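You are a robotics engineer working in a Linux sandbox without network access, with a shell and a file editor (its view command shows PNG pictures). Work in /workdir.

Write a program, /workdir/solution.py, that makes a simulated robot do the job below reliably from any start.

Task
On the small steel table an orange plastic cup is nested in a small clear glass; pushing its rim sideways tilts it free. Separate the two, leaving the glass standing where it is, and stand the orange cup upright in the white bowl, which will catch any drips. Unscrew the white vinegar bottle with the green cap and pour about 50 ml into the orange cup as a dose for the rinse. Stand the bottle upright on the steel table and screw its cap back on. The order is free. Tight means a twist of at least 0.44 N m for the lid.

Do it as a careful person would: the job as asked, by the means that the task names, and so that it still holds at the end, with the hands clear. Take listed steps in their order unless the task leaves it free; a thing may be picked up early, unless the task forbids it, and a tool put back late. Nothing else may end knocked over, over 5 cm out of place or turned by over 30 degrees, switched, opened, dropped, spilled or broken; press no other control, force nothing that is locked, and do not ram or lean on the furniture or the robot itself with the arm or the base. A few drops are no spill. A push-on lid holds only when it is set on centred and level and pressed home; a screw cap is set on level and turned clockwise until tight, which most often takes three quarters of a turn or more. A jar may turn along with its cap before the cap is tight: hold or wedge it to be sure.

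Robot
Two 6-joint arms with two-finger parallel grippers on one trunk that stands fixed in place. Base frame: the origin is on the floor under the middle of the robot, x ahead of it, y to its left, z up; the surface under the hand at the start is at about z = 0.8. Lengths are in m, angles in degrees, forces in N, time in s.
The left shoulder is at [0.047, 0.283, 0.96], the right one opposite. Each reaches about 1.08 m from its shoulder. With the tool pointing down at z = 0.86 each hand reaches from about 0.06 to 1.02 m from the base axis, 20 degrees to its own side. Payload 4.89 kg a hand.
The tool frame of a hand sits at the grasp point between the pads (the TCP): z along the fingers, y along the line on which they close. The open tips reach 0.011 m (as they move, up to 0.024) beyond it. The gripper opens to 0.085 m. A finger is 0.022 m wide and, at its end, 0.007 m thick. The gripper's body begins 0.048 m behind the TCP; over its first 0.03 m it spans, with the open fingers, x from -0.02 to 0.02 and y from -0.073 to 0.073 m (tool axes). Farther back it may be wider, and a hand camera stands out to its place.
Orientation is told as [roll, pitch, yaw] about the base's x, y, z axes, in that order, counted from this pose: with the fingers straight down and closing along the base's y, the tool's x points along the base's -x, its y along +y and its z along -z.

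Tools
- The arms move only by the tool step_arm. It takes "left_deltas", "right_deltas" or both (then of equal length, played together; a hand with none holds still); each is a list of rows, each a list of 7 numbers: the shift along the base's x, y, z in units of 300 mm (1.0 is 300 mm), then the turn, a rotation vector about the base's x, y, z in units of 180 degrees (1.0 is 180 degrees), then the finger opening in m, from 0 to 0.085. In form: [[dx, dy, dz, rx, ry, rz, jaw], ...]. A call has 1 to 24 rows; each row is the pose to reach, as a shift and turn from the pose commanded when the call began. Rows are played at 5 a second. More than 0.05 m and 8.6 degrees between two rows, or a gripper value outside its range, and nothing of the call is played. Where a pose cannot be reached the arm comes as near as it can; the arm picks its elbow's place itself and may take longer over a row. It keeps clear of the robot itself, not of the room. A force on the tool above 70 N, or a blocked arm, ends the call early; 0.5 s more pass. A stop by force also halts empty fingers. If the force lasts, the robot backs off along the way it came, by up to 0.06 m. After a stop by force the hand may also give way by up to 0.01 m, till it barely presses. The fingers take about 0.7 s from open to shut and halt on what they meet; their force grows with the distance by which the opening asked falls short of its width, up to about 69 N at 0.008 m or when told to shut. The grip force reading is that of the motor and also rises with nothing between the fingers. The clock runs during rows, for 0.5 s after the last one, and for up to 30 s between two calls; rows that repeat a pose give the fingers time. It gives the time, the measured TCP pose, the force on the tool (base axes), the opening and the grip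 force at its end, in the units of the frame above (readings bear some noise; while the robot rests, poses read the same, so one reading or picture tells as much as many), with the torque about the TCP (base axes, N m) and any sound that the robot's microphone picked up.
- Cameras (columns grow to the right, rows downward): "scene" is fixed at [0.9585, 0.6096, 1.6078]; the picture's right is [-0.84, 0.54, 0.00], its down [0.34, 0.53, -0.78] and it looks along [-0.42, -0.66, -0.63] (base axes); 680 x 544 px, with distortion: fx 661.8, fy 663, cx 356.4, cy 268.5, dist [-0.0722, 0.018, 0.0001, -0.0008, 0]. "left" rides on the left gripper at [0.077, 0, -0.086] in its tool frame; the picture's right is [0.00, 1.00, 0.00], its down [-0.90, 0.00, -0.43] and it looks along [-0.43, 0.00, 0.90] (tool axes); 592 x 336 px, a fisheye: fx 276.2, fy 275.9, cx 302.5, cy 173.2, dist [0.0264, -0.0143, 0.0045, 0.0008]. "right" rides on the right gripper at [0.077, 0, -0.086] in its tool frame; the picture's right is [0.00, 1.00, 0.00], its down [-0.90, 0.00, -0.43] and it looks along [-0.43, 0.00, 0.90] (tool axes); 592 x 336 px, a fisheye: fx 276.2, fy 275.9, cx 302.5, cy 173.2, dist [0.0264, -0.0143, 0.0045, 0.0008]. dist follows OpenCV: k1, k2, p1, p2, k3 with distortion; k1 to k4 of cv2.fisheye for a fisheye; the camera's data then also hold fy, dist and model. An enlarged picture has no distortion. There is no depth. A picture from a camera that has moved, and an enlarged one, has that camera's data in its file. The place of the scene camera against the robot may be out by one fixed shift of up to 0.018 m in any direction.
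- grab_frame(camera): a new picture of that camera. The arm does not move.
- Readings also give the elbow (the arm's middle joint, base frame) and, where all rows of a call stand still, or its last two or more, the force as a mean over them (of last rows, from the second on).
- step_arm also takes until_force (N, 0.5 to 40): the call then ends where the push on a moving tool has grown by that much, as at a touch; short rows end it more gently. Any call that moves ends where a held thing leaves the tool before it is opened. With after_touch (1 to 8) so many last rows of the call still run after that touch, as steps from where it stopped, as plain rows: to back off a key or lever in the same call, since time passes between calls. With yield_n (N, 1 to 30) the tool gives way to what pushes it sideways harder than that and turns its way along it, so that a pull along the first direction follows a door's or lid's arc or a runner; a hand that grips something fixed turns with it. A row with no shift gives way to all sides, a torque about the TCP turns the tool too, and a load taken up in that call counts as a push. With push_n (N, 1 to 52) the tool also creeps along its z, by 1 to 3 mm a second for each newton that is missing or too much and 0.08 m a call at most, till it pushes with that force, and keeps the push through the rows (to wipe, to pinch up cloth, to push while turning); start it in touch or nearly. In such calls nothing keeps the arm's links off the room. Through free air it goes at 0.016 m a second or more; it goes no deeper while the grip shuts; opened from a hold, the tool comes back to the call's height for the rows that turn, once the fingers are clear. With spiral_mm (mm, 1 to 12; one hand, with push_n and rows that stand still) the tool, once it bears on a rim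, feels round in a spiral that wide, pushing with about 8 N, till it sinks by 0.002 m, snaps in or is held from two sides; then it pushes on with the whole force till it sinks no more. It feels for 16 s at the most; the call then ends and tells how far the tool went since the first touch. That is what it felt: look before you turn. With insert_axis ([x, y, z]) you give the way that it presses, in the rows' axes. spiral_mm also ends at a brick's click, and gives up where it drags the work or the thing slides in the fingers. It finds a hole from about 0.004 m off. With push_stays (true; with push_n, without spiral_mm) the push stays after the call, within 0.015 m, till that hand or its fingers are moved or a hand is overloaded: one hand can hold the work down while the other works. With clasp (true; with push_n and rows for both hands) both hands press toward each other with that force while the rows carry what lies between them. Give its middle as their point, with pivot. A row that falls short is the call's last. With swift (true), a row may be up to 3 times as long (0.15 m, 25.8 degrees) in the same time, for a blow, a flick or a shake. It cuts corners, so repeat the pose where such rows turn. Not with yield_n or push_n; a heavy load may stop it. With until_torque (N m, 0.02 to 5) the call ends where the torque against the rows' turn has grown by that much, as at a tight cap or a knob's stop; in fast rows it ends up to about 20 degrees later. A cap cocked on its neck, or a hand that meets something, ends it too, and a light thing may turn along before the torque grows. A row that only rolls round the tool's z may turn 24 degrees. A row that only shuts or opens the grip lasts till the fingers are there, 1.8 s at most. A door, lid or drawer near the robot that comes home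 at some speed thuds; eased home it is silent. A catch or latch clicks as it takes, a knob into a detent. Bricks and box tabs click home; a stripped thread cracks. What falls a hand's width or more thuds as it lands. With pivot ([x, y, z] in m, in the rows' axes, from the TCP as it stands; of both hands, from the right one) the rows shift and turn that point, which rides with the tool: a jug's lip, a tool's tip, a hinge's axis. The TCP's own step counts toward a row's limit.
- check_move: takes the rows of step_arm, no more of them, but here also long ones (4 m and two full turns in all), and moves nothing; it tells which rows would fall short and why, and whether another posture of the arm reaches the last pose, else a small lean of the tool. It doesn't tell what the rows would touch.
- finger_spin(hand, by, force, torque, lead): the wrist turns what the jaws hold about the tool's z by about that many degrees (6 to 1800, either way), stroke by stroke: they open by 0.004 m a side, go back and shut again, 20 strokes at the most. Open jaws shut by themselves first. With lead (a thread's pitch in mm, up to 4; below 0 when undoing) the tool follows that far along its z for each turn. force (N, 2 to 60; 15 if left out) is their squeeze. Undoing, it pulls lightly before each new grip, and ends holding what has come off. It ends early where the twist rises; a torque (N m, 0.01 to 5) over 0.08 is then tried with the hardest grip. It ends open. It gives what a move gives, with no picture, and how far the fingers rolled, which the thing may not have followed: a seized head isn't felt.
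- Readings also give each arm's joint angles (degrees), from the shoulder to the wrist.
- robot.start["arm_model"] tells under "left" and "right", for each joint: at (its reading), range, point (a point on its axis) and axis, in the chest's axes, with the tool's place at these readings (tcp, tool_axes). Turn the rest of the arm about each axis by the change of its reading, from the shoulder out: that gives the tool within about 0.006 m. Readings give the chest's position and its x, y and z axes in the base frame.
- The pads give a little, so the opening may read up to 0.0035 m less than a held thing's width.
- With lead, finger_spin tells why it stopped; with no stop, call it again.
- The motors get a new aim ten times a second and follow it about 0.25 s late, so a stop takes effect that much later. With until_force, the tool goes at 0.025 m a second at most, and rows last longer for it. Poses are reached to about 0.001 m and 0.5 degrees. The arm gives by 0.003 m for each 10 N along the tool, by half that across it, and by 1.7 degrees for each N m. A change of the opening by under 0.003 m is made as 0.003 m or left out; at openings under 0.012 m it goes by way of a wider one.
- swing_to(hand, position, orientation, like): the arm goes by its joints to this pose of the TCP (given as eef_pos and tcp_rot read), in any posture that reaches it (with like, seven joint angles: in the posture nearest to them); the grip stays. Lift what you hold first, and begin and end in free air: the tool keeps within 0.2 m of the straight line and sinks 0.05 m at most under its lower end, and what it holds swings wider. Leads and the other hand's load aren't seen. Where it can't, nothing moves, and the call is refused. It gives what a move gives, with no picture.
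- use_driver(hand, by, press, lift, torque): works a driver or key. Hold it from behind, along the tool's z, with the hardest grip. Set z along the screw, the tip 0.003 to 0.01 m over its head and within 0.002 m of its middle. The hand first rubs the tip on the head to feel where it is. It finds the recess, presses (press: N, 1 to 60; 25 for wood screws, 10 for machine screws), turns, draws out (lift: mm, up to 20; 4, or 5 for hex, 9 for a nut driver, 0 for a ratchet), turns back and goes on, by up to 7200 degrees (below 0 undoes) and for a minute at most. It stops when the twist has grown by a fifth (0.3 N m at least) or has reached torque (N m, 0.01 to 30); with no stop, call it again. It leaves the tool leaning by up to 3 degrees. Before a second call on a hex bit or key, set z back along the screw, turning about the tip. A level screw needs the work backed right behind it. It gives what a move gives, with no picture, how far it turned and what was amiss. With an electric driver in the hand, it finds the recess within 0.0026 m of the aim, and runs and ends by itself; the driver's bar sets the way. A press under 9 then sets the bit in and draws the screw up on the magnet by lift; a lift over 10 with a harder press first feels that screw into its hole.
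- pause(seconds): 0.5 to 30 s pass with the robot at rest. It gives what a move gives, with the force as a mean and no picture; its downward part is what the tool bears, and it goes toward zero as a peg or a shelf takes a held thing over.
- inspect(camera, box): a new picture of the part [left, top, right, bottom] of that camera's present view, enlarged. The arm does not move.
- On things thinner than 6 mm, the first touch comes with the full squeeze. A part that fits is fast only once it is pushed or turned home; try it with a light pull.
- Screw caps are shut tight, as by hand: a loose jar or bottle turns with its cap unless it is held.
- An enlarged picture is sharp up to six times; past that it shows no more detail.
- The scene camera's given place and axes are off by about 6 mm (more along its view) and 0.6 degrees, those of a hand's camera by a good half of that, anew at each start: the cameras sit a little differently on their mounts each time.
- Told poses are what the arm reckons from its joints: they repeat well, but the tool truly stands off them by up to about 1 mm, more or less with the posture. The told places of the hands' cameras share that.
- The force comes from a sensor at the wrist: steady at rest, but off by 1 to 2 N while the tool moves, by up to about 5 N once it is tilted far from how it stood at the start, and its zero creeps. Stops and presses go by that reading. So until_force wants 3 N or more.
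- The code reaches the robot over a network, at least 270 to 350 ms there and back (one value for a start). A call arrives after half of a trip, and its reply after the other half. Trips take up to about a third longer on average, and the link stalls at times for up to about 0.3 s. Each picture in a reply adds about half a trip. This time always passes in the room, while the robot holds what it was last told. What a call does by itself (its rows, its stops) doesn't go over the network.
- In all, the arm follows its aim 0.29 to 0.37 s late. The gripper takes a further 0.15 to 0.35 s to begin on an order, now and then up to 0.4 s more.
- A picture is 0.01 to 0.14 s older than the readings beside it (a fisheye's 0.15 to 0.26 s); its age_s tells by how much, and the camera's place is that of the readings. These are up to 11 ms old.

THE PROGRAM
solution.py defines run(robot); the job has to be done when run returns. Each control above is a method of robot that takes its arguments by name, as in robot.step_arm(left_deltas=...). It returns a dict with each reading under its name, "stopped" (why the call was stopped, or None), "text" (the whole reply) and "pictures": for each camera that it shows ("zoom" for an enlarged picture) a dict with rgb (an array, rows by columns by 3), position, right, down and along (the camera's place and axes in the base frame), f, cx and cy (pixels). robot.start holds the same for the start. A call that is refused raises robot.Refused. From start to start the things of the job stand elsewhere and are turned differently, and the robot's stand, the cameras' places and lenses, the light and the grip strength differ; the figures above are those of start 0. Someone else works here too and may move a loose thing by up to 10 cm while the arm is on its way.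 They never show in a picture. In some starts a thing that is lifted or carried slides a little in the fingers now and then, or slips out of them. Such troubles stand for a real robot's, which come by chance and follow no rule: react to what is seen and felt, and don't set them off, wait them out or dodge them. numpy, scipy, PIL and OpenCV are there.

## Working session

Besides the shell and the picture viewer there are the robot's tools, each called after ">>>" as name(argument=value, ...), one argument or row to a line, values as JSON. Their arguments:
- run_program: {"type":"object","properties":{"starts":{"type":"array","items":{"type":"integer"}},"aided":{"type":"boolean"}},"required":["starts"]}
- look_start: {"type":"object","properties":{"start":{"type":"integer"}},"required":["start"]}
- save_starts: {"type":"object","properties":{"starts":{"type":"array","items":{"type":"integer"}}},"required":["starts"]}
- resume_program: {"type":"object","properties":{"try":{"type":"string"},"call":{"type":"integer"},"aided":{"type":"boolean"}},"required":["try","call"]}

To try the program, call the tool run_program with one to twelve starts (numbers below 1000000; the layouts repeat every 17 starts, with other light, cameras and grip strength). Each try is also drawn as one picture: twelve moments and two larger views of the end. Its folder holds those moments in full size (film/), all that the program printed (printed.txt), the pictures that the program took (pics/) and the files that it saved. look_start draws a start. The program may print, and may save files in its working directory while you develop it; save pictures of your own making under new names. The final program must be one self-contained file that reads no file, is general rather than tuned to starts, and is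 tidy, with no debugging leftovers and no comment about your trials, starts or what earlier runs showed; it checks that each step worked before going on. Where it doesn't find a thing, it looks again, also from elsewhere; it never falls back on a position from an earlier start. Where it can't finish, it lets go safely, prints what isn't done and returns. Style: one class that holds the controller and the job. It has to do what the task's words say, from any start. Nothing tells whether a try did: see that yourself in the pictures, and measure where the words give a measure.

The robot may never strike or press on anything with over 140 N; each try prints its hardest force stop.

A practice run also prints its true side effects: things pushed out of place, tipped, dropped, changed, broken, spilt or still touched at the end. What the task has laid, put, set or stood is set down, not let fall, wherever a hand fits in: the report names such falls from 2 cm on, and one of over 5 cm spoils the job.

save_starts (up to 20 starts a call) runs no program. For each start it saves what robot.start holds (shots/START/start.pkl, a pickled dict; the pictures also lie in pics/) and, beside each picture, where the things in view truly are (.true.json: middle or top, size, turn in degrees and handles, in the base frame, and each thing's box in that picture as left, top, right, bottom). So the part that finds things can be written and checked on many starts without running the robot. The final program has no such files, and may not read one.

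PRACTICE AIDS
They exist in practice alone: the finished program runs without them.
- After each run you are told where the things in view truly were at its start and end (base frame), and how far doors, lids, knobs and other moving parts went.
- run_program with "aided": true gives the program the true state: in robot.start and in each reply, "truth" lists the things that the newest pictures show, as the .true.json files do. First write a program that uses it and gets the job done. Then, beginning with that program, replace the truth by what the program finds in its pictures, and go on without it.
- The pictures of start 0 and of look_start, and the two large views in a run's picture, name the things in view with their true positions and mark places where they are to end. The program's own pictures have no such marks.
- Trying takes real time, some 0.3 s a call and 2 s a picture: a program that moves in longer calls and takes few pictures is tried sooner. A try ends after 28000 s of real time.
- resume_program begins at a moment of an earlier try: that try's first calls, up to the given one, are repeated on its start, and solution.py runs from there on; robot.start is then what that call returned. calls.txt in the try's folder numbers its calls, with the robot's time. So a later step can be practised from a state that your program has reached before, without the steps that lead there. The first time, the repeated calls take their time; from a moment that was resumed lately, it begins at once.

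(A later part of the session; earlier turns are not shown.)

```bash
cd /workdir && cat dev/p2_arm.py
```

```text
# ---------------------------------------------------------------- arms and the room
# The left arm is the mirror image of the right one. Joint sets have six angles, from the shoulder to the wrist.

SHOULDER = np.array([0.06, -0.42, 0.96])
UPPER_ARM, FOREARM, WRIST_SIDE, WRIST_LINK, TOOL_LENGTH = 0.425, 0.392, 0.134, 0.100, 0.242
JOINT_LOW = np.array([-120.0, -85.0, 12.0, -60.0, -160.0, -170.0])
JOINT_HIGH = np.array([120.0, 100.0, 156.0, 267.0, 160.0, 170.0])
WRIST_BEND = 14.0   # the wrist stays this far from its stretched, singular posture


def dot(a, b):
    return (a * b).sum(-1)


def arm_joints(hand, p, rot, wrist):
    """Joint sets for arrays of poses, with the wrist bent to the side `wrist` (1 or -1); NaN where there is none."""
    if hand == 'left':
        p, rot = p @ MIRROR, MIRROR @ rot @ MIRROR
    tool_x, tool_z = rot[..., 0], rot[..., 2]
    v = p - TOOL_LENGTH * tool_z - SHOULDER
    with np.errstate(invalid='ignore', divide='ignore'):
        pan = np.arctan2(v[..., 1], v[..., 0]) - np.arcsin(WRIST_SIDE / np.hypot(v[..., 0], v[..., 1]))
        out = np.stack([np.cos(pan), np.sin(pan), 0 * pan], -1)
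        inward = np.cross(UP, out)
        bend = wrist * np.arccos(np.clip(dot(tool_z, inward), -1, 1))
        link = np.cross(tool_z, inward) / np.sin(bend)[..., None]
        v = v - WRIST_LINK * link
        far, high = dot(v, out), v[..., 2]
        elbow = np.arccos((far ** 2 + high ** 2 - UPPER_ARM ** 2 - FOREARM ** 2) / (2 * UPPER_ARM * FOREARM))
        lift = np.arctan2(far, high) - np.arctan2(FOREARM * np.sin(elbow), UPPER_ARM + FOREARM * np.cos(elbow))
        nod = np.radians((np.degrees(lift + elbow - np.arctan2(dot(link, out), link[..., 2])) + 166) % 360 - 76)
        roll = np.arctan2(dot(np.cross(-link, tool_x), tool_z), dot(-link, tool_x))
    return np.degrees(np.stack([pan, lift, elbow, nod, bend, roll], -1))


def in_range(q):
    return ((q > JOINT_LOW) & (q < JOINT_HIGH)).all(-1) & (np.abs(q[..., 4]) > WRIST_BEND)


def arm_chain(hand, q):
    """Tool poses for an array of joint sets, and the points and directions along the arm."""
    pan, lift, elbow, nod, bend, roll = np.moveaxis(np.radians(q)[..., None], -2, 0)
    out = np.concatenate([np.cos(pan), np.sin(pan), 0 * pan], -1)
    inward = np.cross(UP, out)

    def leaning(angle):
        return np.sin(angle) * out + np.cos(angle) * UP

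    at_elbow = SHOULDER + UPPER_ARM * leaning(lift)
    at_wrist = at_elbow + FOREARM * leaning(lift + elbow)
    link = leaning(lift + elbow - nod + np.pi / 2)
    tool_z = np.cos(bend) * inward + np.sin(bend) * np.cross(inward, link)
    tool_x = -np.cos(roll) * link - np.sin(roll) * np.cross(tool_z, link)
    p = at_wrist + WRIST_SIDE * inward + WRIST_LINK * link + TOOL_LENGTH * tool_z
    rot = np.stack([tool_x, np.cross(tool_z, tool_x), tool_z], -1)
    chain = [SHOULDER + 0 * out, at_elbow, at_wrist, inward, link]
    if hand == 'left':
        return p @ MIRROR, MIRROR @ rot @ MIRROR, [c @ MIRROR for c in chain]
    return p, rot, chain


def hand_balls(jaw):
    """Balls (x, y, z, radius) in the tool frame that cover the hand, with its camera and the box opposite."""
    pad = jaw / 2 + 0.007
    tips = 0.011 + 0.17 * min(OPEN - jaw, 0.06)
    balls = [(0, 0, -0.070, 0.024), (0, 0, -0.108, 0.041), (0, 0, -0.150, 0.041), (0, 0, -0.195, 0.041),
             (0, 0, -0.260, 0.049), (0.083, 0, -0.099, 0.022), (0.055, 0, -0.108, 0.014)]
    for side in (1, -1):
        balls += [(0, side * pad, tips - 0.009, 0.012), (0, side * pad, tips - 0.026, 0.013),
                  (0, side * (pad + 0.010), tips - 0.043, 0.016), (0, side * (0.5 * pad + 0.036), -0.052, 0.017),
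                  (0, side * (0.4 * pad + 0.035), -0.076, 0.018), (0, side * 0.024, -0.068, 0.021),
                  (-0.050, side * 0.009, -0.078, 0.021), (-0.050, side * 0.009, -0.100, 0.021)]
    return np.array(balls)


ARM_BALLS = 23   # so many balls of robot_balls lie on the arm; the hand's and its load's follow


def robot_balls(hand, q, jaw, load=()):
    """Middles and radii of balls that cover one arm, its hand and the load (balls in the tool frame)."""
    p, rot, (shoulder, elbow, wrist, inward, link) = arm_chain(hand, q)
    balls = [(shoulder + s * (elbow - shoulder) + 0.138 * inward, 0.066 if s in (0, 1) else 0.052)
             for s in np.linspace(0, 1, 7)]
    balls += [(shoulder, 0.07), (elbow + 0.06 * inward, 0.062)]
    balls += [(elbow + s * (wrist - elbow) + 0.007 * inward, 0.062 if s == 0 else 0.046) for s in np.linspace(0, 1, 9)]
    balls += [(wrist - 0.022 * inward, 0.050), (wrist + 0.07 * inward, 0.042)]
    balls += [(wrist + WRIST_SIDE * inward + s * link, 0.047) for s in (-0.026, 0.025, 0.075)]
    own = np.concatenate([hand_balls(jaw), np.reshape(load, (-1, 4))])
    on_tool = p[..., None, :] + own[:, :3] @ np.swapaxes(rot, -1, -2)
    return (np.concatenate([np.stack([middle for middle, _ in balls], -2), on_tool], -2),
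            np.concatenate([[radius for _, radius in balls], own[:, 3]]))


def padded(middles, radii):
    """An arm's balls with the extra room that the robot keeps between its upper arm and its other arm."""
    return middles, radii + 0.045 * (np.arange(len(radii)) < 10)


def box(low, high):
    low, high = np.array(low, float), np.array(high, float)
    return 'box', (low + high) / 2, (high - low) / 2


def post(place, radius, top):
    return 'post', at_height(place, top), radius


def furniture(table):
    """The robot's stand, the steel table about its middle, and the workbench and the cupboard beside it."""
    at = at_height(table, 0.0)
    beside = [((-0.40, -2.0, 0), (0.43, -0.225, 0.865)),     # workbench
              ((-0.01, -0.47, 0), (0.25, -0.35, 0.885)),     # press: foot, frame, lever
              ((0.02, -0.445, 0), (0.23, -0.375, 1.10)),
              ((-0.09, -0.43, 1.06), (0.05, -0.39, 1.175)),
              ((0.35, -2.0, 0), (0.43, -0.25, 1.12)),        # the bench's back board
              ((-1.0, 0.82, 0), (1.5, 2.0, 0.95))]           # cupboard
    return ([box(at + low, at + high) for low, high in beside]
            + [post(at + (0.29, -0.30, 0), 0.055, 1.125), post(at + (0.39, -0.21, 0), 0.03, 0.96),
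               box((-0.195, -0.595, 0), (0.195, 0.595, 0.82)), post((-0.11, 0.0), 0.06, 2.0)])


def table_top(table):
    return box(at_height(table[:2] - TABLE_HALF - 0.01, 0.0), at_height(table[:2] + TABLE_HALF + 0.01, TABLE_Z))


def distance_to(obstacle, points):
    kind, middle, size = obstacle
    v = points - middle
    if kind == 'box':
        beyond = np.abs(v) - size
    else:
        beyond = np.stack([np.hypot(v[..., 0], v[..., 1]) - size, v[..., 2]], -1)
    return np.linalg.norm(np.maximum(beyond, 0), axis=-1) + np.minimum(beyond.max(-1), 0)


def ball_gaps(a, a_radii, b, b_radii):
    """Least gap between two sets of balls, for each of an array of postures."""
    squares = dot(a, a)[..., :, None] + dot(b, b)[..., None, :] - 2 * a @ np.swapaxes(b, -1, -2)
    return (np.sqrt(np.maximum(squares, 0)) - a_radii[:, None] - b_radii).min((-1, -2))


def clearance(hand, q, jaw, obstacles, load=(), other=None):
    """Least gap from the arm to the obstacles, to itself and to the balls of the other arm; -1 out of range."""
    valid = in_range(q)
    gaps = np.full(valid.shape, -1.0)
    if not valid.any():
        return gaps
    middles, radii = robot_balls(hand, q[valid], jaw, load)
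    gap = ball_gaps(middles[:, ARM_BALLS:], radii[ARM_BALLS:], middles[:, :16], radii[:16]) - 0.005
    gap = np.minimum(gap, ball_gaps(middles[:, 20:ARM_BALLS], radii[20:ARM_BALLS], middles[:, :8], radii[:8]))
    for obstacle in obstacles:
        gap = np.minimum(gap, (distance_to(obstacle, middles[:, 1:]) - radii[1:]).min(-1))
    if other is not None:
        gap = np.minimum(gap, ball_gaps(*padded(middles, radii), *other))
    gaps[valid] = gap
    return gaps


def pointing(azimuth, dip, roll=0.0):
    """Tool axes with the fingers pointing to an azimuth, dipped below level, the camera on top unless rolled."""
    z = np.cos(np.radians(dip)) * heading(azimuth) - np.sin(np.radians(dip)) * UP
    y = -heading(azimuth + 90)
    return np.stack([np.cross(y, z), y, z], -1) @ turn(UP, roll)


def between(start, goal, shift=0.02, angle=5.0):
    """Poses along the straight line and the shortest turn from start to goal, both included, as two arrays."""
    spin = Rotation.from_matrix(goal[1] @ start[1].T).as_rotvec()
    count = int(max(np.linalg.norm(goal[0] - start[0]) / shift, np.degrees(np.linalg.norm(spin)) / angle)) + 2
    s = np.linspace(0, 1, count)[:, None]
    return start[0] + s * (goal[0] - start[0]), Rotation.from_rotvec(s * spin).as_matrix() @ start[1]


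def joined(*paths):
    return tuple(np.concatenate(part) for part in zip(*paths))


def overhead(dips, azimuths=range(0, 360, 15)):
    """Tool axes for work from above, with the closing line level, and how far each leans from the vertical."""
    chosen = [(azimuth, dip, roll) for dip in dips for azimuth in azimuths for roll in ((0,) if dip == 90 else (0, 180))]
    return np.array([pointing(*c) for c in chosen]), np.array([90.0 - c[1] for c in chosen])


def righted(rot, axis):
    """The tool axes rot, turned the least so that a held thing's axis (tool frame) stands vertical."""
    lean = np.cross(rot @ axis, UP)
    size = np.maximum(np.linalg.norm(lean, axis=-1, keepdims=True), 1e-9)
    return Rotation.from_rotvec(lean / size * np.arctan2(size, (rot @ axis)[..., 2:])).as_matrix() @ rot


def stack_balls(origin, axis, stack):
    return np.array([(*(origin + height * axis), radius) for height, radius in stack])


# ---------------------------------------------------------------- pouring

BOTTLE_BALLS = ((0.026, 0.036), (0.062, 0.034), (0.095, 0.034), (0.126, 0.034), (0.162, 0.023), (0.194, 0.018))
CUP_BALLS = ((-0.020, 0.034), (-0.048, 0.028))
CAP_BALLS = ((0.0, 0.021),)
CUP_FLOOR = (0.067, 0.0213)    # depth under the rim and radius, inside
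CUP_MOUTH = 0.0293
LEVELS = np.arange(-0.008, 0.05, 0.00025)
DRY_TILT = 44.0                # nothing runs out of the bottle up to this tilt
TILTS = np.array([0, 15, 30, DRY_TILT, 55, 65, 75, 82, 90, 98, 106])


def lip_height(tilt):
    """The lowest height of the lip over the cup at which the bottle clears the cup, the bowl and the table."""
    along = np.linspace(0, MOUTH_HEIGHT, 53)
    bulge = np.interp(along, [0, 0.02, 0.028, 0.075], [MOUTH_RADIUS, 0.017, 0.017, 0.033]) - MOUTH_RADIUS
    sin, cos = np.sin(np.radians(tilt)), np.cos(np.radians(tilt))
    under = np.interp(along * sin - bulge * cos, [0.034, 0.046, 0.072, 0.085],
                      [STOOD_RIM_Z, BOWL_RIM[0], BOWL_RIM[0], TABLE_Z + 0.008])
    return max(float((under + along * cos + bulge * sin).max()) + 0.015, STOOD_RIM_Z + 0.021)


def pour_poses(cup, towards, upright, mouth, tilts):
    """Tool poses that tip the bottle to an azimuth by each of the tilts; from DRY_TILT on, its lip is over the cup.

    upright holds the tool axes with the bottle vertical, and mouth is the middle of its mouth in the tool frame.
    """
    ahead = heading(towards)
    tips = Rotation.from_rotvec(np.radians(tilts)[:, None] * np.cross(UP, ahead)).as_matrix()
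    lips = np.array([at_height(cup, lip_height(tilt)) - np.interp(tilt, [0, DRY_TILT], [0.075, 0.002]) * ahead
                     for tilt in tilts])
    rot = tips @ upright[..., None, :, :]
    return lips - MOUTH_RADIUS * tips @ ahead - rot @ mouth, rot


def wall_radius(level):
    return CUP_FLOOR[1] + (CUP_MOUTH - CUP_FLOOR[1]) * level / CUP_FLOOR[0]


def millilitres(level):
    low, high = CUP_FLOOR[1], wall_radius(level)
    return np.pi * level * (low * low + low * high + high * high) / 3 * 1e6


def wall_greyness(view, rim):
    """How grey the far inner wall of the cup looks, by level (rows) and angle."""
    away = rim - view['position']
    angles = np.arctan2(away[1], away[0]) + np.radians(np.linspace(-50, 50, 61))
    radii = wall_radius(LEVELS)[:, None]
    wall = rim + np.stack([radii * np.cos(angles), radii * np.sin(angles),
                           (LEVELS - CUP_FLOOR[0])[:, None] + 0 * angles], -1)
    rgb, _ = resample(view, cv2.GaussianBlur(view['rgb'], (0, 0), 1.5).astype(np.float32), wall)
    return rgb[..., 2] / (rgb[..., 0] + 10)


def liquid_in_cup(view, dry, rim):
    """Millilitres in the cup, 1 for its first drops: the vinegar greys the orange wall. dry shows the empty cup."""
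    change = wall_greyness(view, rim) - wall_greyness(dry, rim)
    wet = change > max(0.1, 0.45 * np.median(change[LEVELS < 0]))
    gap = np.cumsum(~wet & (LEVELS > -0.002)[:, None], axis=0) > 3
    level = np.percentile(LEVELS[np.where(gap.any(0), gap.argmax(0), len(LEVELS)) - 4], 35)
    return max(float(millilitres(level)), float(wet[LEVELS < 0.015].mean() > 0.01))


def stands_still(view, dry, rim):
    """Whether the cup's orange still lies where it does in the picture dry."""
    grid = level_grid(rim, (0.05, 0.05), 0.001, rim[2])
    now, then = (resample(picture, colour_mask(picture, 'orange'), grid)[0] for picture in (view, dry))
    from_middle = np.linalg.norm(grid - rim, axis=-1)
    beyond = (from_middle > CUP_RADIUS + 0.003) & ((grid - rim) @ at_height(unit(rim - view['position']), 0) > -0.005)
    return now[from_middle < CUP_RADIUS].mean() > 0.25 and (now > then)[beyond].mean() < 0.04
```

```bash
cd /workdir && cat dev/p3_ctl.py
```

```text
# ---------------------------------------------------------------- the controller and the job

class VinegarDose:
    """Moves the arms along checked paths, keeps track of the things on the table and does the job."""

    DOSE = 50.0
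    RUN_ON = 1.2    # seconds for which the stream goes on after a picture that calls for a stop
    PARK = {'left': np.array([0.42, 0.42, 1.20]), 'right': np.array([0.34, -0.30, 1.26])}

    def __init__(self, robot):
        self.robot = robot
        self.now = robot.start
        self.aim = {hand: self.pose(hand) for hand in HANDS}
        self.jaw = dict.fromkeys(HANDS, OPEN)
        self.load = dict.fromkeys(HANDS, ())
        self.error = {camera: np.zeros(6) for camera in ('scene', *HANDS)}
        self.first = {camera: self.as_view(camera, picture) for camera, picture in robot.start['pictures'].items()}
        self.mount = {}
        for hand in HANDS:
            p, rot = self.pose(hand)
            position, axes = self.first[hand]['told']
            self.mount[hand] = (position - p) @ rot, rot.T @ axes
        self.table = None
        self.place = {}
        self.random = np.random.default_rng(0)
        self.holder, self.helper = HANDS     # the hand for the bottle, and the one for its cap
        self.held = {}                       # for each thing in a hand: its reference point and axis, in the tool frame
        self.bias = {}                       # how far the hand's camera is out on each of these
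        self.cap = 'on'                      # 'on' the bottle, 'held', or 'loose' on the table
        self.grip_axes = None                # the holding hand's axes while the bottle stands
        self.tilt = None                     # how far the lifted bottle is tipped; None while it stands
        self.tipping = None                  # the azimuth to which it is tipped, and the hand's axes before that
        self.dry_cup = None                  # a picture of the cup before the pour
        self.poured = 0.0
        self.to_do = [STAND_CUP, POUR, CLOSE_BOTTLE]

    # ------------------------------------------------------------ readings and motion

    def call(self, control, **arguments):
        reply = getattr(self.robot, control)(**arguments)
        if 'left_eef_pos' in reply:
            self.now = reply
        return reply

    def pose(self, hand):
        angles = Rotation.from_euler('xyz', self.now[hand + '_tcp_rot'], degrees=True)
        return np.array(self.now[hand + '_eef_pos'], float), angles.as_matrix() @ TOOL_DOWN

    def joints(self, hand):
        return np.delete(np.array(self.now[hand + '_joint angles'], float), 2)

    def wrist(self, hand):
        return 1 if self.joints(hand)[4] > 0 else -1

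    def width(self, hand):
        return self.now[hand + '_width']

    def rows(self, hand, p, rot):
        shifts = (p - self.aim[hand][0]) / 0.3
        turns = Rotation.from_matrix(rot @ self.aim[hand][1].T).as_rotvec() / np.pi
        return [[*map(float, shift), *map(float, spin), float(self.jaw[hand])] for shift, spin in zip(shifts, turns)]

    def play(self, hand, p, rot, **stops):
        """Play one pose a row. Tells why the arm stopped early, which is an error unless a stop was asked for."""
        for first in range(0, len(p), 20):
            part = p[first:first + 20], rot[first:first + 20]
            stopped = self.call('step_arm', **{hand + '_deltas': self.rows(hand, *part)}, **stops)['stopped']
            self.aim[hand] = self.pose(hand) if stopped or 'push_n' in stops else (part[0][-1], part[1][-1])
            if stopped and stops:
                return stopped
            if stopped:
                raise RuntimeError(f'the {hand} arm was stopped: {stopped}')
            if np.linalg.norm(self.pose(hand)[0] - self.aim[hand][0]) > 0.015:
                self.call('pause', seconds=0.5)
                if np.linalg.norm(self.pose(hand)[0] - self.aim[hand][0]) > 0.015:
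                    self.aim[hand] = self.pose(hand)
                    raise RuntimeError(f'the {hand} arm fell short of its path')
        return None

    def follow(self, hand, path, speed=0.2, spin=36.0, rest=1, **stops):
        """Follow a path, speeding up and slowing down smoothly; speed is in m/s and spin in degrees/s."""
        p, rot = path
        turns = Rotation.from_matrix(rot[1:] @ np.swapaxes(rot[:-1], 1, 2)).as_rotvec()
        lengths = 5 * np.maximum(np.linalg.norm(np.diff(p, axis=0), axis=1) / speed,
                                 np.degrees(np.linalg.norm(turns, axis=1)) / spin) + 1e-6
        count = int(np.ceil(lengths.sum() + (1.3 if lengths.sum() > 1 else 0)))
        pace = np.minimum(1, np.minimum(np.arange(count) + 1, count - np.arange(count)) / 2.2)
        where = np.interp(np.cumsum(pace) / pace.sum() * lengths.sum(), np.append(0, np.cumsum(lengths)), range(len(p)))
        where = np.append(where, [where[-1]] * rest)
        index = np.minimum(where.astype(int), len(p) - 2)
        part = (where - index)[:, None]
        return self.play(hand, p[index] + part * (p[index + 1] - p[index]),
                         Rotation.from_rotvec(part * turns[index]).as_matrix() @ rot[index], **stops)

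    def line(self, hand, p, rot=None, **how):
        return self.follow(hand, between(self.aim[hand], (p, self.aim[hand][1] if rot is None else rot)), **how)

    def feel(self, hand, p, force=6.0, speed=0.02):
        """Go straight to p unless the hand meets something on the way; tells whether it did."""
        return self.line(hand, p, speed=speed, rest=0, until_force=force) is not None

    def set_jaw(self, hand, opening):
        self.jaw[hand] = opening
        self.play(hand, *(np.array([part] * 2) for part in self.aim[hand]))

    def holds(self, hand, low, high):
        return low < self.width(hand) < high and self.width(hand) > self.jaw[hand] + 0.0015

    # ------------------------------------------------------------ planning

    def obstacles(self, ignore=()):
        shapes = dict(bottle=(0.035, TABLE_Z + 0.14), neck=(0.022, TABLE_Z + 0.213), cup=(0.034, NESTED_RIM_Z),
                      glass=(0.038, TABLE_Z + 0.052), bowl=(0.066, BOWL_RIM[0]), mug=(0.042, MUG_RIM[0]),
                      handle=(0.072, TABLE_Z + 0.066), cap=(0.022, TABLE_Z + 0.036))
        part_of = dict(neck='bottle', handle='mug')
        things = [post(self.place[part_of.get(name, name)], *shape) for name, shape in shapes.items()
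                  if part_of.get(name, name) in self.place and not {name, part_of.get(name)} & set(ignore)]
        return furniture(self.table) + things + ([] if 'table' in ignore else [table_top(self.table)])

    def balls(self, hand, q=None):
        opening = self.width(hand) if len(self.load[hand]) else self.jaw[hand]
        return padded(*robot_balls(hand, self.joints(hand) if q is None else q, opening, self.load[hand]))

    def gaps(self, hand, q, ignore=(), jaw=None, load=None, other=None):
        """Clearance of joint sets from all that is not to be ignored; by default as the hands are now."""
        if other is None and 'other arm' not in ignore:
            other = self.balls(OTHER[hand])
        if jaw is None:
            jaw = self.width(hand) if len(self.load[hand]) else self.jaw[hand]
        return clearance(hand, q, jaw, self.obstacles(ignore), self.load[hand] if load is None else load, other)

    def path_gap(self, hand, path, wrist, **scene):
        """Least clearance along paths (the last but one axis of their positions); -1 if a joint would jump."""
        q = arm_joints(hand, *path, wrist)
        smooth = (np.abs(np.diff(q, axis=-2)) < 45).all((-1, -2))
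        return np.where(smooth, self.gaps(hand, np.where(smooth[..., None, None], q, np.nan), **scene).min(-1), -1)

    def route(self, hand, start, goal, wrist, level=False, margin=0.025, **scene):
        """A clear path between two poses, or None. With level, the tool only turns about the vertical."""
        ends = self.gaps(hand, arm_joints(hand, *joined(*((p[None], rot[None]) for p, rot in (start, goal))), wrist), **scene)
        if ends[1] < 0:
            return None
        need = min(margin, *(ends - 0.003))

        def leg(a, b):
            if level:
                return between(a, b)
            qa, qb = arm_joints(hand, *a, wrist), arm_joints(hand, *b, wrist)
            if not np.isfinite(qa + qb).all():
                return between(a, b)
            count = int(max(np.abs(qb - qa)[:3].max() / 1.5, np.abs(qb - qa).max() / 4)) + 2
            return arm_chain(hand, np.linspace(qa, qb, count))[:2]

        def raised(end, z):
            return at_height(end[0], max(end[0][2], z)), end[1]

        low, high = sorted((start[0][2], goal[0][2]))
        heights = [low, high, high + 0.03, high + 0.07, high + 0.12, high + 0.18]
        detours = [None] + [self.random.normal(0, size, 3) for size in np.linspace(0.05, 0.16, 14)]
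        options = sorted(itertools.product(heights, range(len(detours))), key=lambda o: 2 * o[0] + 0.025 * o[1])
        for z, k in options:
            a, b = raised(start, z), raised(goal, z)
            across = leg(a, b)
            if k:
                middle = len(across[0]) // 2
                shift = detours[k] * (1, 1, 0 if level else 1)
                via = across[0][middle] + at_height(shift, abs(shift[2])), across[1][middle]
                across = joined(leg(a, via), leg(via, b))
            path = joined(between(start, a), across, between(b, goal))
            if self.path_gap(hand, path, wrist, **scene) >= need:
                return path
        return None

    def travel(self, hand, goal, wrist=None, level=False, ignore=(), **how):
        """Go to a pose by a clear path, by way of the parking place if need be."""
        if wrist is not None and wrist != self.wrist(hand):
            self.flip_wrist(hand, wrist)
        path = self.route(hand, self.aim[hand], goal, self.wrist(hand), level, ignore=ignore)
        if path is None and not level:
            rest = self.resting_pose(hand, self.wrist(hand))
            legs = [self.route(hand, *ends, self.wrist(hand), ignore=ignore) for ends in ((self.aim[hand], rest), (rest, goal))]
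            path = None if any(leg is None for leg in legs) else joined(*legs)
        if path is None:
            raise RuntimeError(f'there is no clear way for the {hand} arm')
        self.follow(hand, path, **how)

    def resting_pose(self, hand, wrist):
        if wrist > 0:
            return self.PARK[hand], TOOL_DOWN
        side = 1 if hand == 'left' else -1
        return self.PARK[hand] + (0.14, -0.08 * side, 0.0), pointing(-45 * side, 20)

    def parked_balls(self, hand):
        return self.balls(hand, arm_joints(hand, *self.resting_pose(hand, 1), 1))

    def park(self, hand, wrist=1):
        goal = self.resting_pose(hand, wrist)
        if wrist != self.wrist(hand):
            self.flip_wrist(hand, wrist)
        elif np.linalg.norm(self.aim[hand][0] - goal[0]) > 0.03:
            self.travel(hand, goal)

    def flip_wrist(self, hand, wrist):
        """Bend the wrist to its other side, high up beside the table."""
        self.park(OTHER[hand])
        self.travel(hand, self.resting_pose(hand, -wrist))
        p, rot = self.resting_pose(hand, wrist)
        self.call('swing_to', hand=hand, position=p.tolist(),
                  orientation=Rotation.from_matrix(rot @ TOOL_DOWN).as_euler('xyz', degrees=True).tolist(),
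                  like=np.insert(arm_joints(hand, p, rot, wrist), 2, 0.0).tolist())
        self.call('pause', seconds=0.5)
        self.aim[hand] = self.pose(hand)
        if self.wrist(hand) != wrist:
            raise RuntimeError(f'the {hand} wrist did not take the posture asked for')

    def effort(self, hand, q):
        """A rough cost, in degrees, of going to joint sets from where the arm is."""
        return np.nan_to_num(np.abs(q - self.joints(hand)) @ (1, 1, 1, 0.5, 0.5, 0.3), nan=1e6)

    # ------------------------------------------------------------ cameras

    def as_view(self, camera, picture):
        axes = np.stack([picture['right'], picture['down'], picture['along']], 1)
        return corrected(dict(picture, camera=camera, told=(np.array(picture['position'], float), axes)), self.error[camera])

    def camera_at(self, camera, pose=None):
        """The model of a camera, a hand's with the hand at a pose."""
        if camera == 'scene':
            return corrected(self.first[camera], self.error[camera])
        (p, rot), (offset, axes) = pose or self.pose(camera), self.mount[camera]
        return corrected(dict(self.first[camera], told=(p + rot @ offset, rot @ axes)), self.error[camera])

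    def picture(self, camera, middle=None, radius=None):
        """A new picture; with middle and radius, the enlarged part that shows that ball, if it is in view."""
        if middle is not None:
            model = self.camera_at(camera)
            rows, columns = model['rgb'].shape[:2]
            u, v = project(model, middle)
            half = radius * model['f'] / np.linalg.norm(middle - model['position'])
            frame = np.clip([u - half, v - half, u + half, v + half], 0, [columns, rows] * 2).astype(int)
            if (frame[2:] - frame[:2] > max(half, 16)).all():
                return self.as_view(camera, self.call('inspect', camera=camera, box=frame.tolist())['pictures']['zoom'])
        if camera in HANDS:
            return self.as_view(camera, self.call('inspect', camera=camera, box=ABOVE_FINGERS)['pictures']['zoom'])
        return self.as_view(camera, self.call('grab_frame', camera=camera)['pictures'][camera])

    def look_at(self, hand, target, spot=(0.0, 0.0, 0.10), dips=(90, 75, 60, 45), avoid=None):
        """Bring the hand to where the target lies at the spot of its tool frame, in view of its camera."""
        rot, lean = overhead(dips)
        p = target - rot @ np.array(spot)
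        q = arm_joints(hand, p, rot, 1)
        cost = self.effort(hand, q) + 4 * lean + np.where(self.gaps(hand, q) > 0.025, 0, 1e6)
        if avoid is not None:
            cost += 300 * np.maximum(rot[..., 0] @ avoid, 0)
        if cost.min() >= 1e6:
            raise RuntimeError(f'the {hand} hand has no place to look from')
        self.travel(hand, (p[cost.argmin()], rot[cost.argmin()]), wrist=1, rest=2)

    def fit_camera(self, camera, sightings, known=None):
        """Find how a camera sits, from sightings (picture, point as placed by that picture alone).

        All sightings are of the cap on the standing bottle, unless known lists their true points.
        Returns the worst miss across the lines of sight.
        """
        spread = np.repeat([0.012, 0.01] if camera == 'scene' else [0.003, 0.006], 3)
        local = [(point - view['position']) @ view['axes'] for view, point in sightings]

        def misses(x):
            points = known or [at_height(sightings[0][1][:2] + x[6:], CAP_Z)] * len(sightings)
            for (view, _), seen, point in zip(sightings, local, points):
                model = corrected(view, x[:6])
                miss = (point - model['position']) @ model['axes'] - seen
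                depth = miss @ unit(seen)
                yield miss - depth * unit(seen), depth, np.linalg.norm(seen)

        def misfit(x):
            return np.concatenate([x[:6] / spread, x[6:]] + [np.append(across / (0.002 * distance), depth / (0.04 * distance))
                                                             for across, depth, distance in misses(x)])

        x = least_squares(misfit, np.zeros(8), x_scale=0.003).x
        self.error[camera] = x[:6]
        return max(np.linalg.norm(across) for across, _, _ in misses(x))

    def calibrate(self, hand):
        """Learn how a hand's camera sits on its mount, by looking at the bottle's cap from all round."""
        if self.error[hand].any() or self.cap != 'on':
            return
        self.park(OTHER[hand])
        for _ in range(3):
            self.locate(hand, 'bottle')
            rot, lean = overhead((90, 75, 60))
            stations = [((0, 0, 0.05), -80), ((0.05, 0.04, 0.13), -40), ((0, 0, 0.05), 0), ((0, 0, 0.05), 80)]
            rots = np.stack([rot @ turn(UP, roll) for _, roll in stations], 1)
            spots = np.array([spot for spot, _ in stations])
            p = self.place['bottle'] - (rots @ spots[..., None])[..., 0]
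            q = arm_joints(hand, p, rots, 1)
            usable = (self.gaps(hand, q).min(1) > 0.012) & (np.ptp(q[..., 5], axis=1) < 200)
            best = np.argmin(self.effort(hand, q[:, 0]) + 8 * lean + np.where(usable, 0, 1e7))
            if not usable[best]:
                return
            sightings = []
            for pose in zip(p[best], rots[best]):
                self.travel(hand, pose, spin=40, rest=2)
                seen = self.sight(self.picture(hand, self.place['bottle'], 0.036), 'bottle', 0.02)
                if seen is None:
                    break
                sightings.append((seen['view'], seen['free']))
            if len(sightings) == len(stations) and self.fit_camera(hand, sightings) < 0.001:
                self.place['bottle'] = self.sight(corrected(seen['view'], self.error[hand]), 'bottle', 0.03)['place']
                return
            self.error[hand] = np.zeros(6)
        raise RuntimeError(f"the {hand} camera's pictures of the cap do not agree")

    # ------------------------------------------------------------ finding things

    def on_table(self, p):
        return (np.abs(p[..., :2] - self.table[:2]) < TABLE_HALF + 0.005).all(-1)

    def sight(self, view, name, within=None):
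        """Where a picture shows a thing, anywhere on the table or within so much of its known place; or None."""
        def accept(p):
            return self.on_table(p) and (within is None or apart(p, self.place[name]) < within)

        if name == 'bottle' and self.cap == 'on':
            return find_coloured(view, 'green', CAP_ON_BOTTLE, CAP_Z, accept)
        if name == 'bottle':
            return find_coloured(view, 'green', COLLAR, TABLE_Z + COLLAR_HEIGHT, accept)
        z, radius, least = dict(bowl=(*BOWL_RIM, 0.45 if within is None else 0.28), mug=(*MUG_RIM, 0.6),
                                cup=(STOOD_RIM_Z if 'glass' in self.place else NESTED_RIM_Z, CUP_RADIUS, 1.25))[name]
        if within is None:
            grid = level_grid(self.table, TABLE_HALF + 0.05, 0.002, z)
        else:
            grid = level_grid(self.place[name], [within + radius + 0.014] * 2, radius / 70, z)
        scores = rim_scores(view, grid, radius, name == 'cup') + (mouth_scores(view, grid, radius) if name == 'cup' else 0)
        scores *= self.on_table(grid)
        if name == 'mug':
            for other, room in (('cup', 0.06), ('glass', 0.06), ('bowl', 0.09), ('bottle', 0.09)):
                if other in self.place:
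                    scores *= np.linalg.norm((grid - self.place[other])[..., :2], axis=-1) > room
        place, score = peak(scores, grid)
        rival = (scores * (np.linalg.norm(grid - place, axis=-1) > 0.025)).max()
        if score < max(least, rival + 0.15) or not accept(place):
            return None
        return dict(place=place, free=place, score=score - (name == 'cup'), view=view)

    def note(self, views, names):
        """Take each thing's place from the picture that shows it best; tells which were seen."""
        seen = []
        for name in names:
            found = [f for f in (self.sight(view, name) for view in views) if f is not None]
            if found:
                self.place[name] = max(found, key=lambda f: f['score'] - 0.5 * (f['view']['camera'] == 'scene')
                                       - 0.5 * np.linalg.norm(f['place'] - f['view']['position']))['place']
                seen.append(name)
        return seen

    def survey(self, hand, names):
        """Look down on the table part by part with a hand's camera, until all these things are found."""
        missing = list(names)
        for x in (0.0, 0.2, -0.2, 0.1, -0.1):
            self.look_at(hand, self.table + (x, 0, 0), spot=(0.0, 0.0, 0.33))
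            seen = self.note([self.picture(hand)], missing)
            missing = [name for name in missing if name not in seen]
            if not missing:
                return

    def spot(self, hand, name, within):
        """Look for a thing from where the hand is; tells whether it is within so much of its known place."""
        expected = self.place[name]
        size = dict(bottle=0.02, cup=0.04, bowl=0.068)[name]
        seen = self.sight(self.picture(hand, expected, size + 0.02), name, 0.02)
        if seen is not None:
            self.place[name] = seen['place']
        elif not self.note([self.picture(hand)], [name]):
            self.glance([name])
            return False
        return apart(self.place[name], expected) < within

    def locate(self, hand, name):
        """Find a thing from close by, following it if it has been moved."""
        for attempt in range(6):
            expected = self.place[name]
            side = heading(120 * attempt) if attempt else None
            self.look_at(hand, expected, spot=(0.02, 0.0, 0.17 if name == 'bowl' else 0.11), avoid=side)
            if self.spot(hand, name, 0.02):
                return
            if attempt and apart(self.place[name], expected) < 0.001:
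                self.survey(hand, [name])
        raise RuntimeError(f'the {name} is not to be found')

    def glance(self, names):
        """Check with the scene camera that the things are where they were; tells whether one has been moved."""
        view = self.picture('scene')
        moved = False
        for name in names:
            seen = self.sight(view, name)
            if seen is not None and seen['score'] > 0.6 and apart(seen['place'], self.place.get(name, UP)) > 0.02:
                self.place[name] = seen['place']
                moved = True
        return moved

    def get_bearings(self):
        """Find the table and the things on it, and calibrate the right hand's camera and the scene camera."""
        names = ('bottle', 'cup', 'bowl', 'mug')
        views = list(self.first.values())
        self.table = find_table(views)
        self.note(views, names)
        self.park('left')
        missing = [name for name in names[:3] if name not in self.place]
        if missing:
            self.survey('right', [name for name in missing if name not in self.note([self.picture('scene')], missing)])
        if any(name not in self.place for name in missing):
            raise RuntimeError('not all of bottle, cup and bowl are to be found')
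        self.calibrate('right')
        self.locate('right', 'bowl')
        self.park('right')
        scene = self.picture('scene')
        pairs = [(self.sight(scene, name, 0.045), self.place[name]) for name in ('bottle', 'bowl')]
        pairs = [((scene, seen['free']), place) for seen, place in pairs if seen is not None]
        if pairs and self.fit_camera('scene', *zip(*pairs)) > 0.006:
            self.error['scene'] = np.zeros(6)
        scene = corrected(scene, self.error['scene'])
        self.table = find_table([scene] + [self.first[hand] for hand in HANDS])
        self.note([scene], ['cup', 'mug'])
        if 'mug' not in self.place:
            self.survey('left', ['mug'])
```

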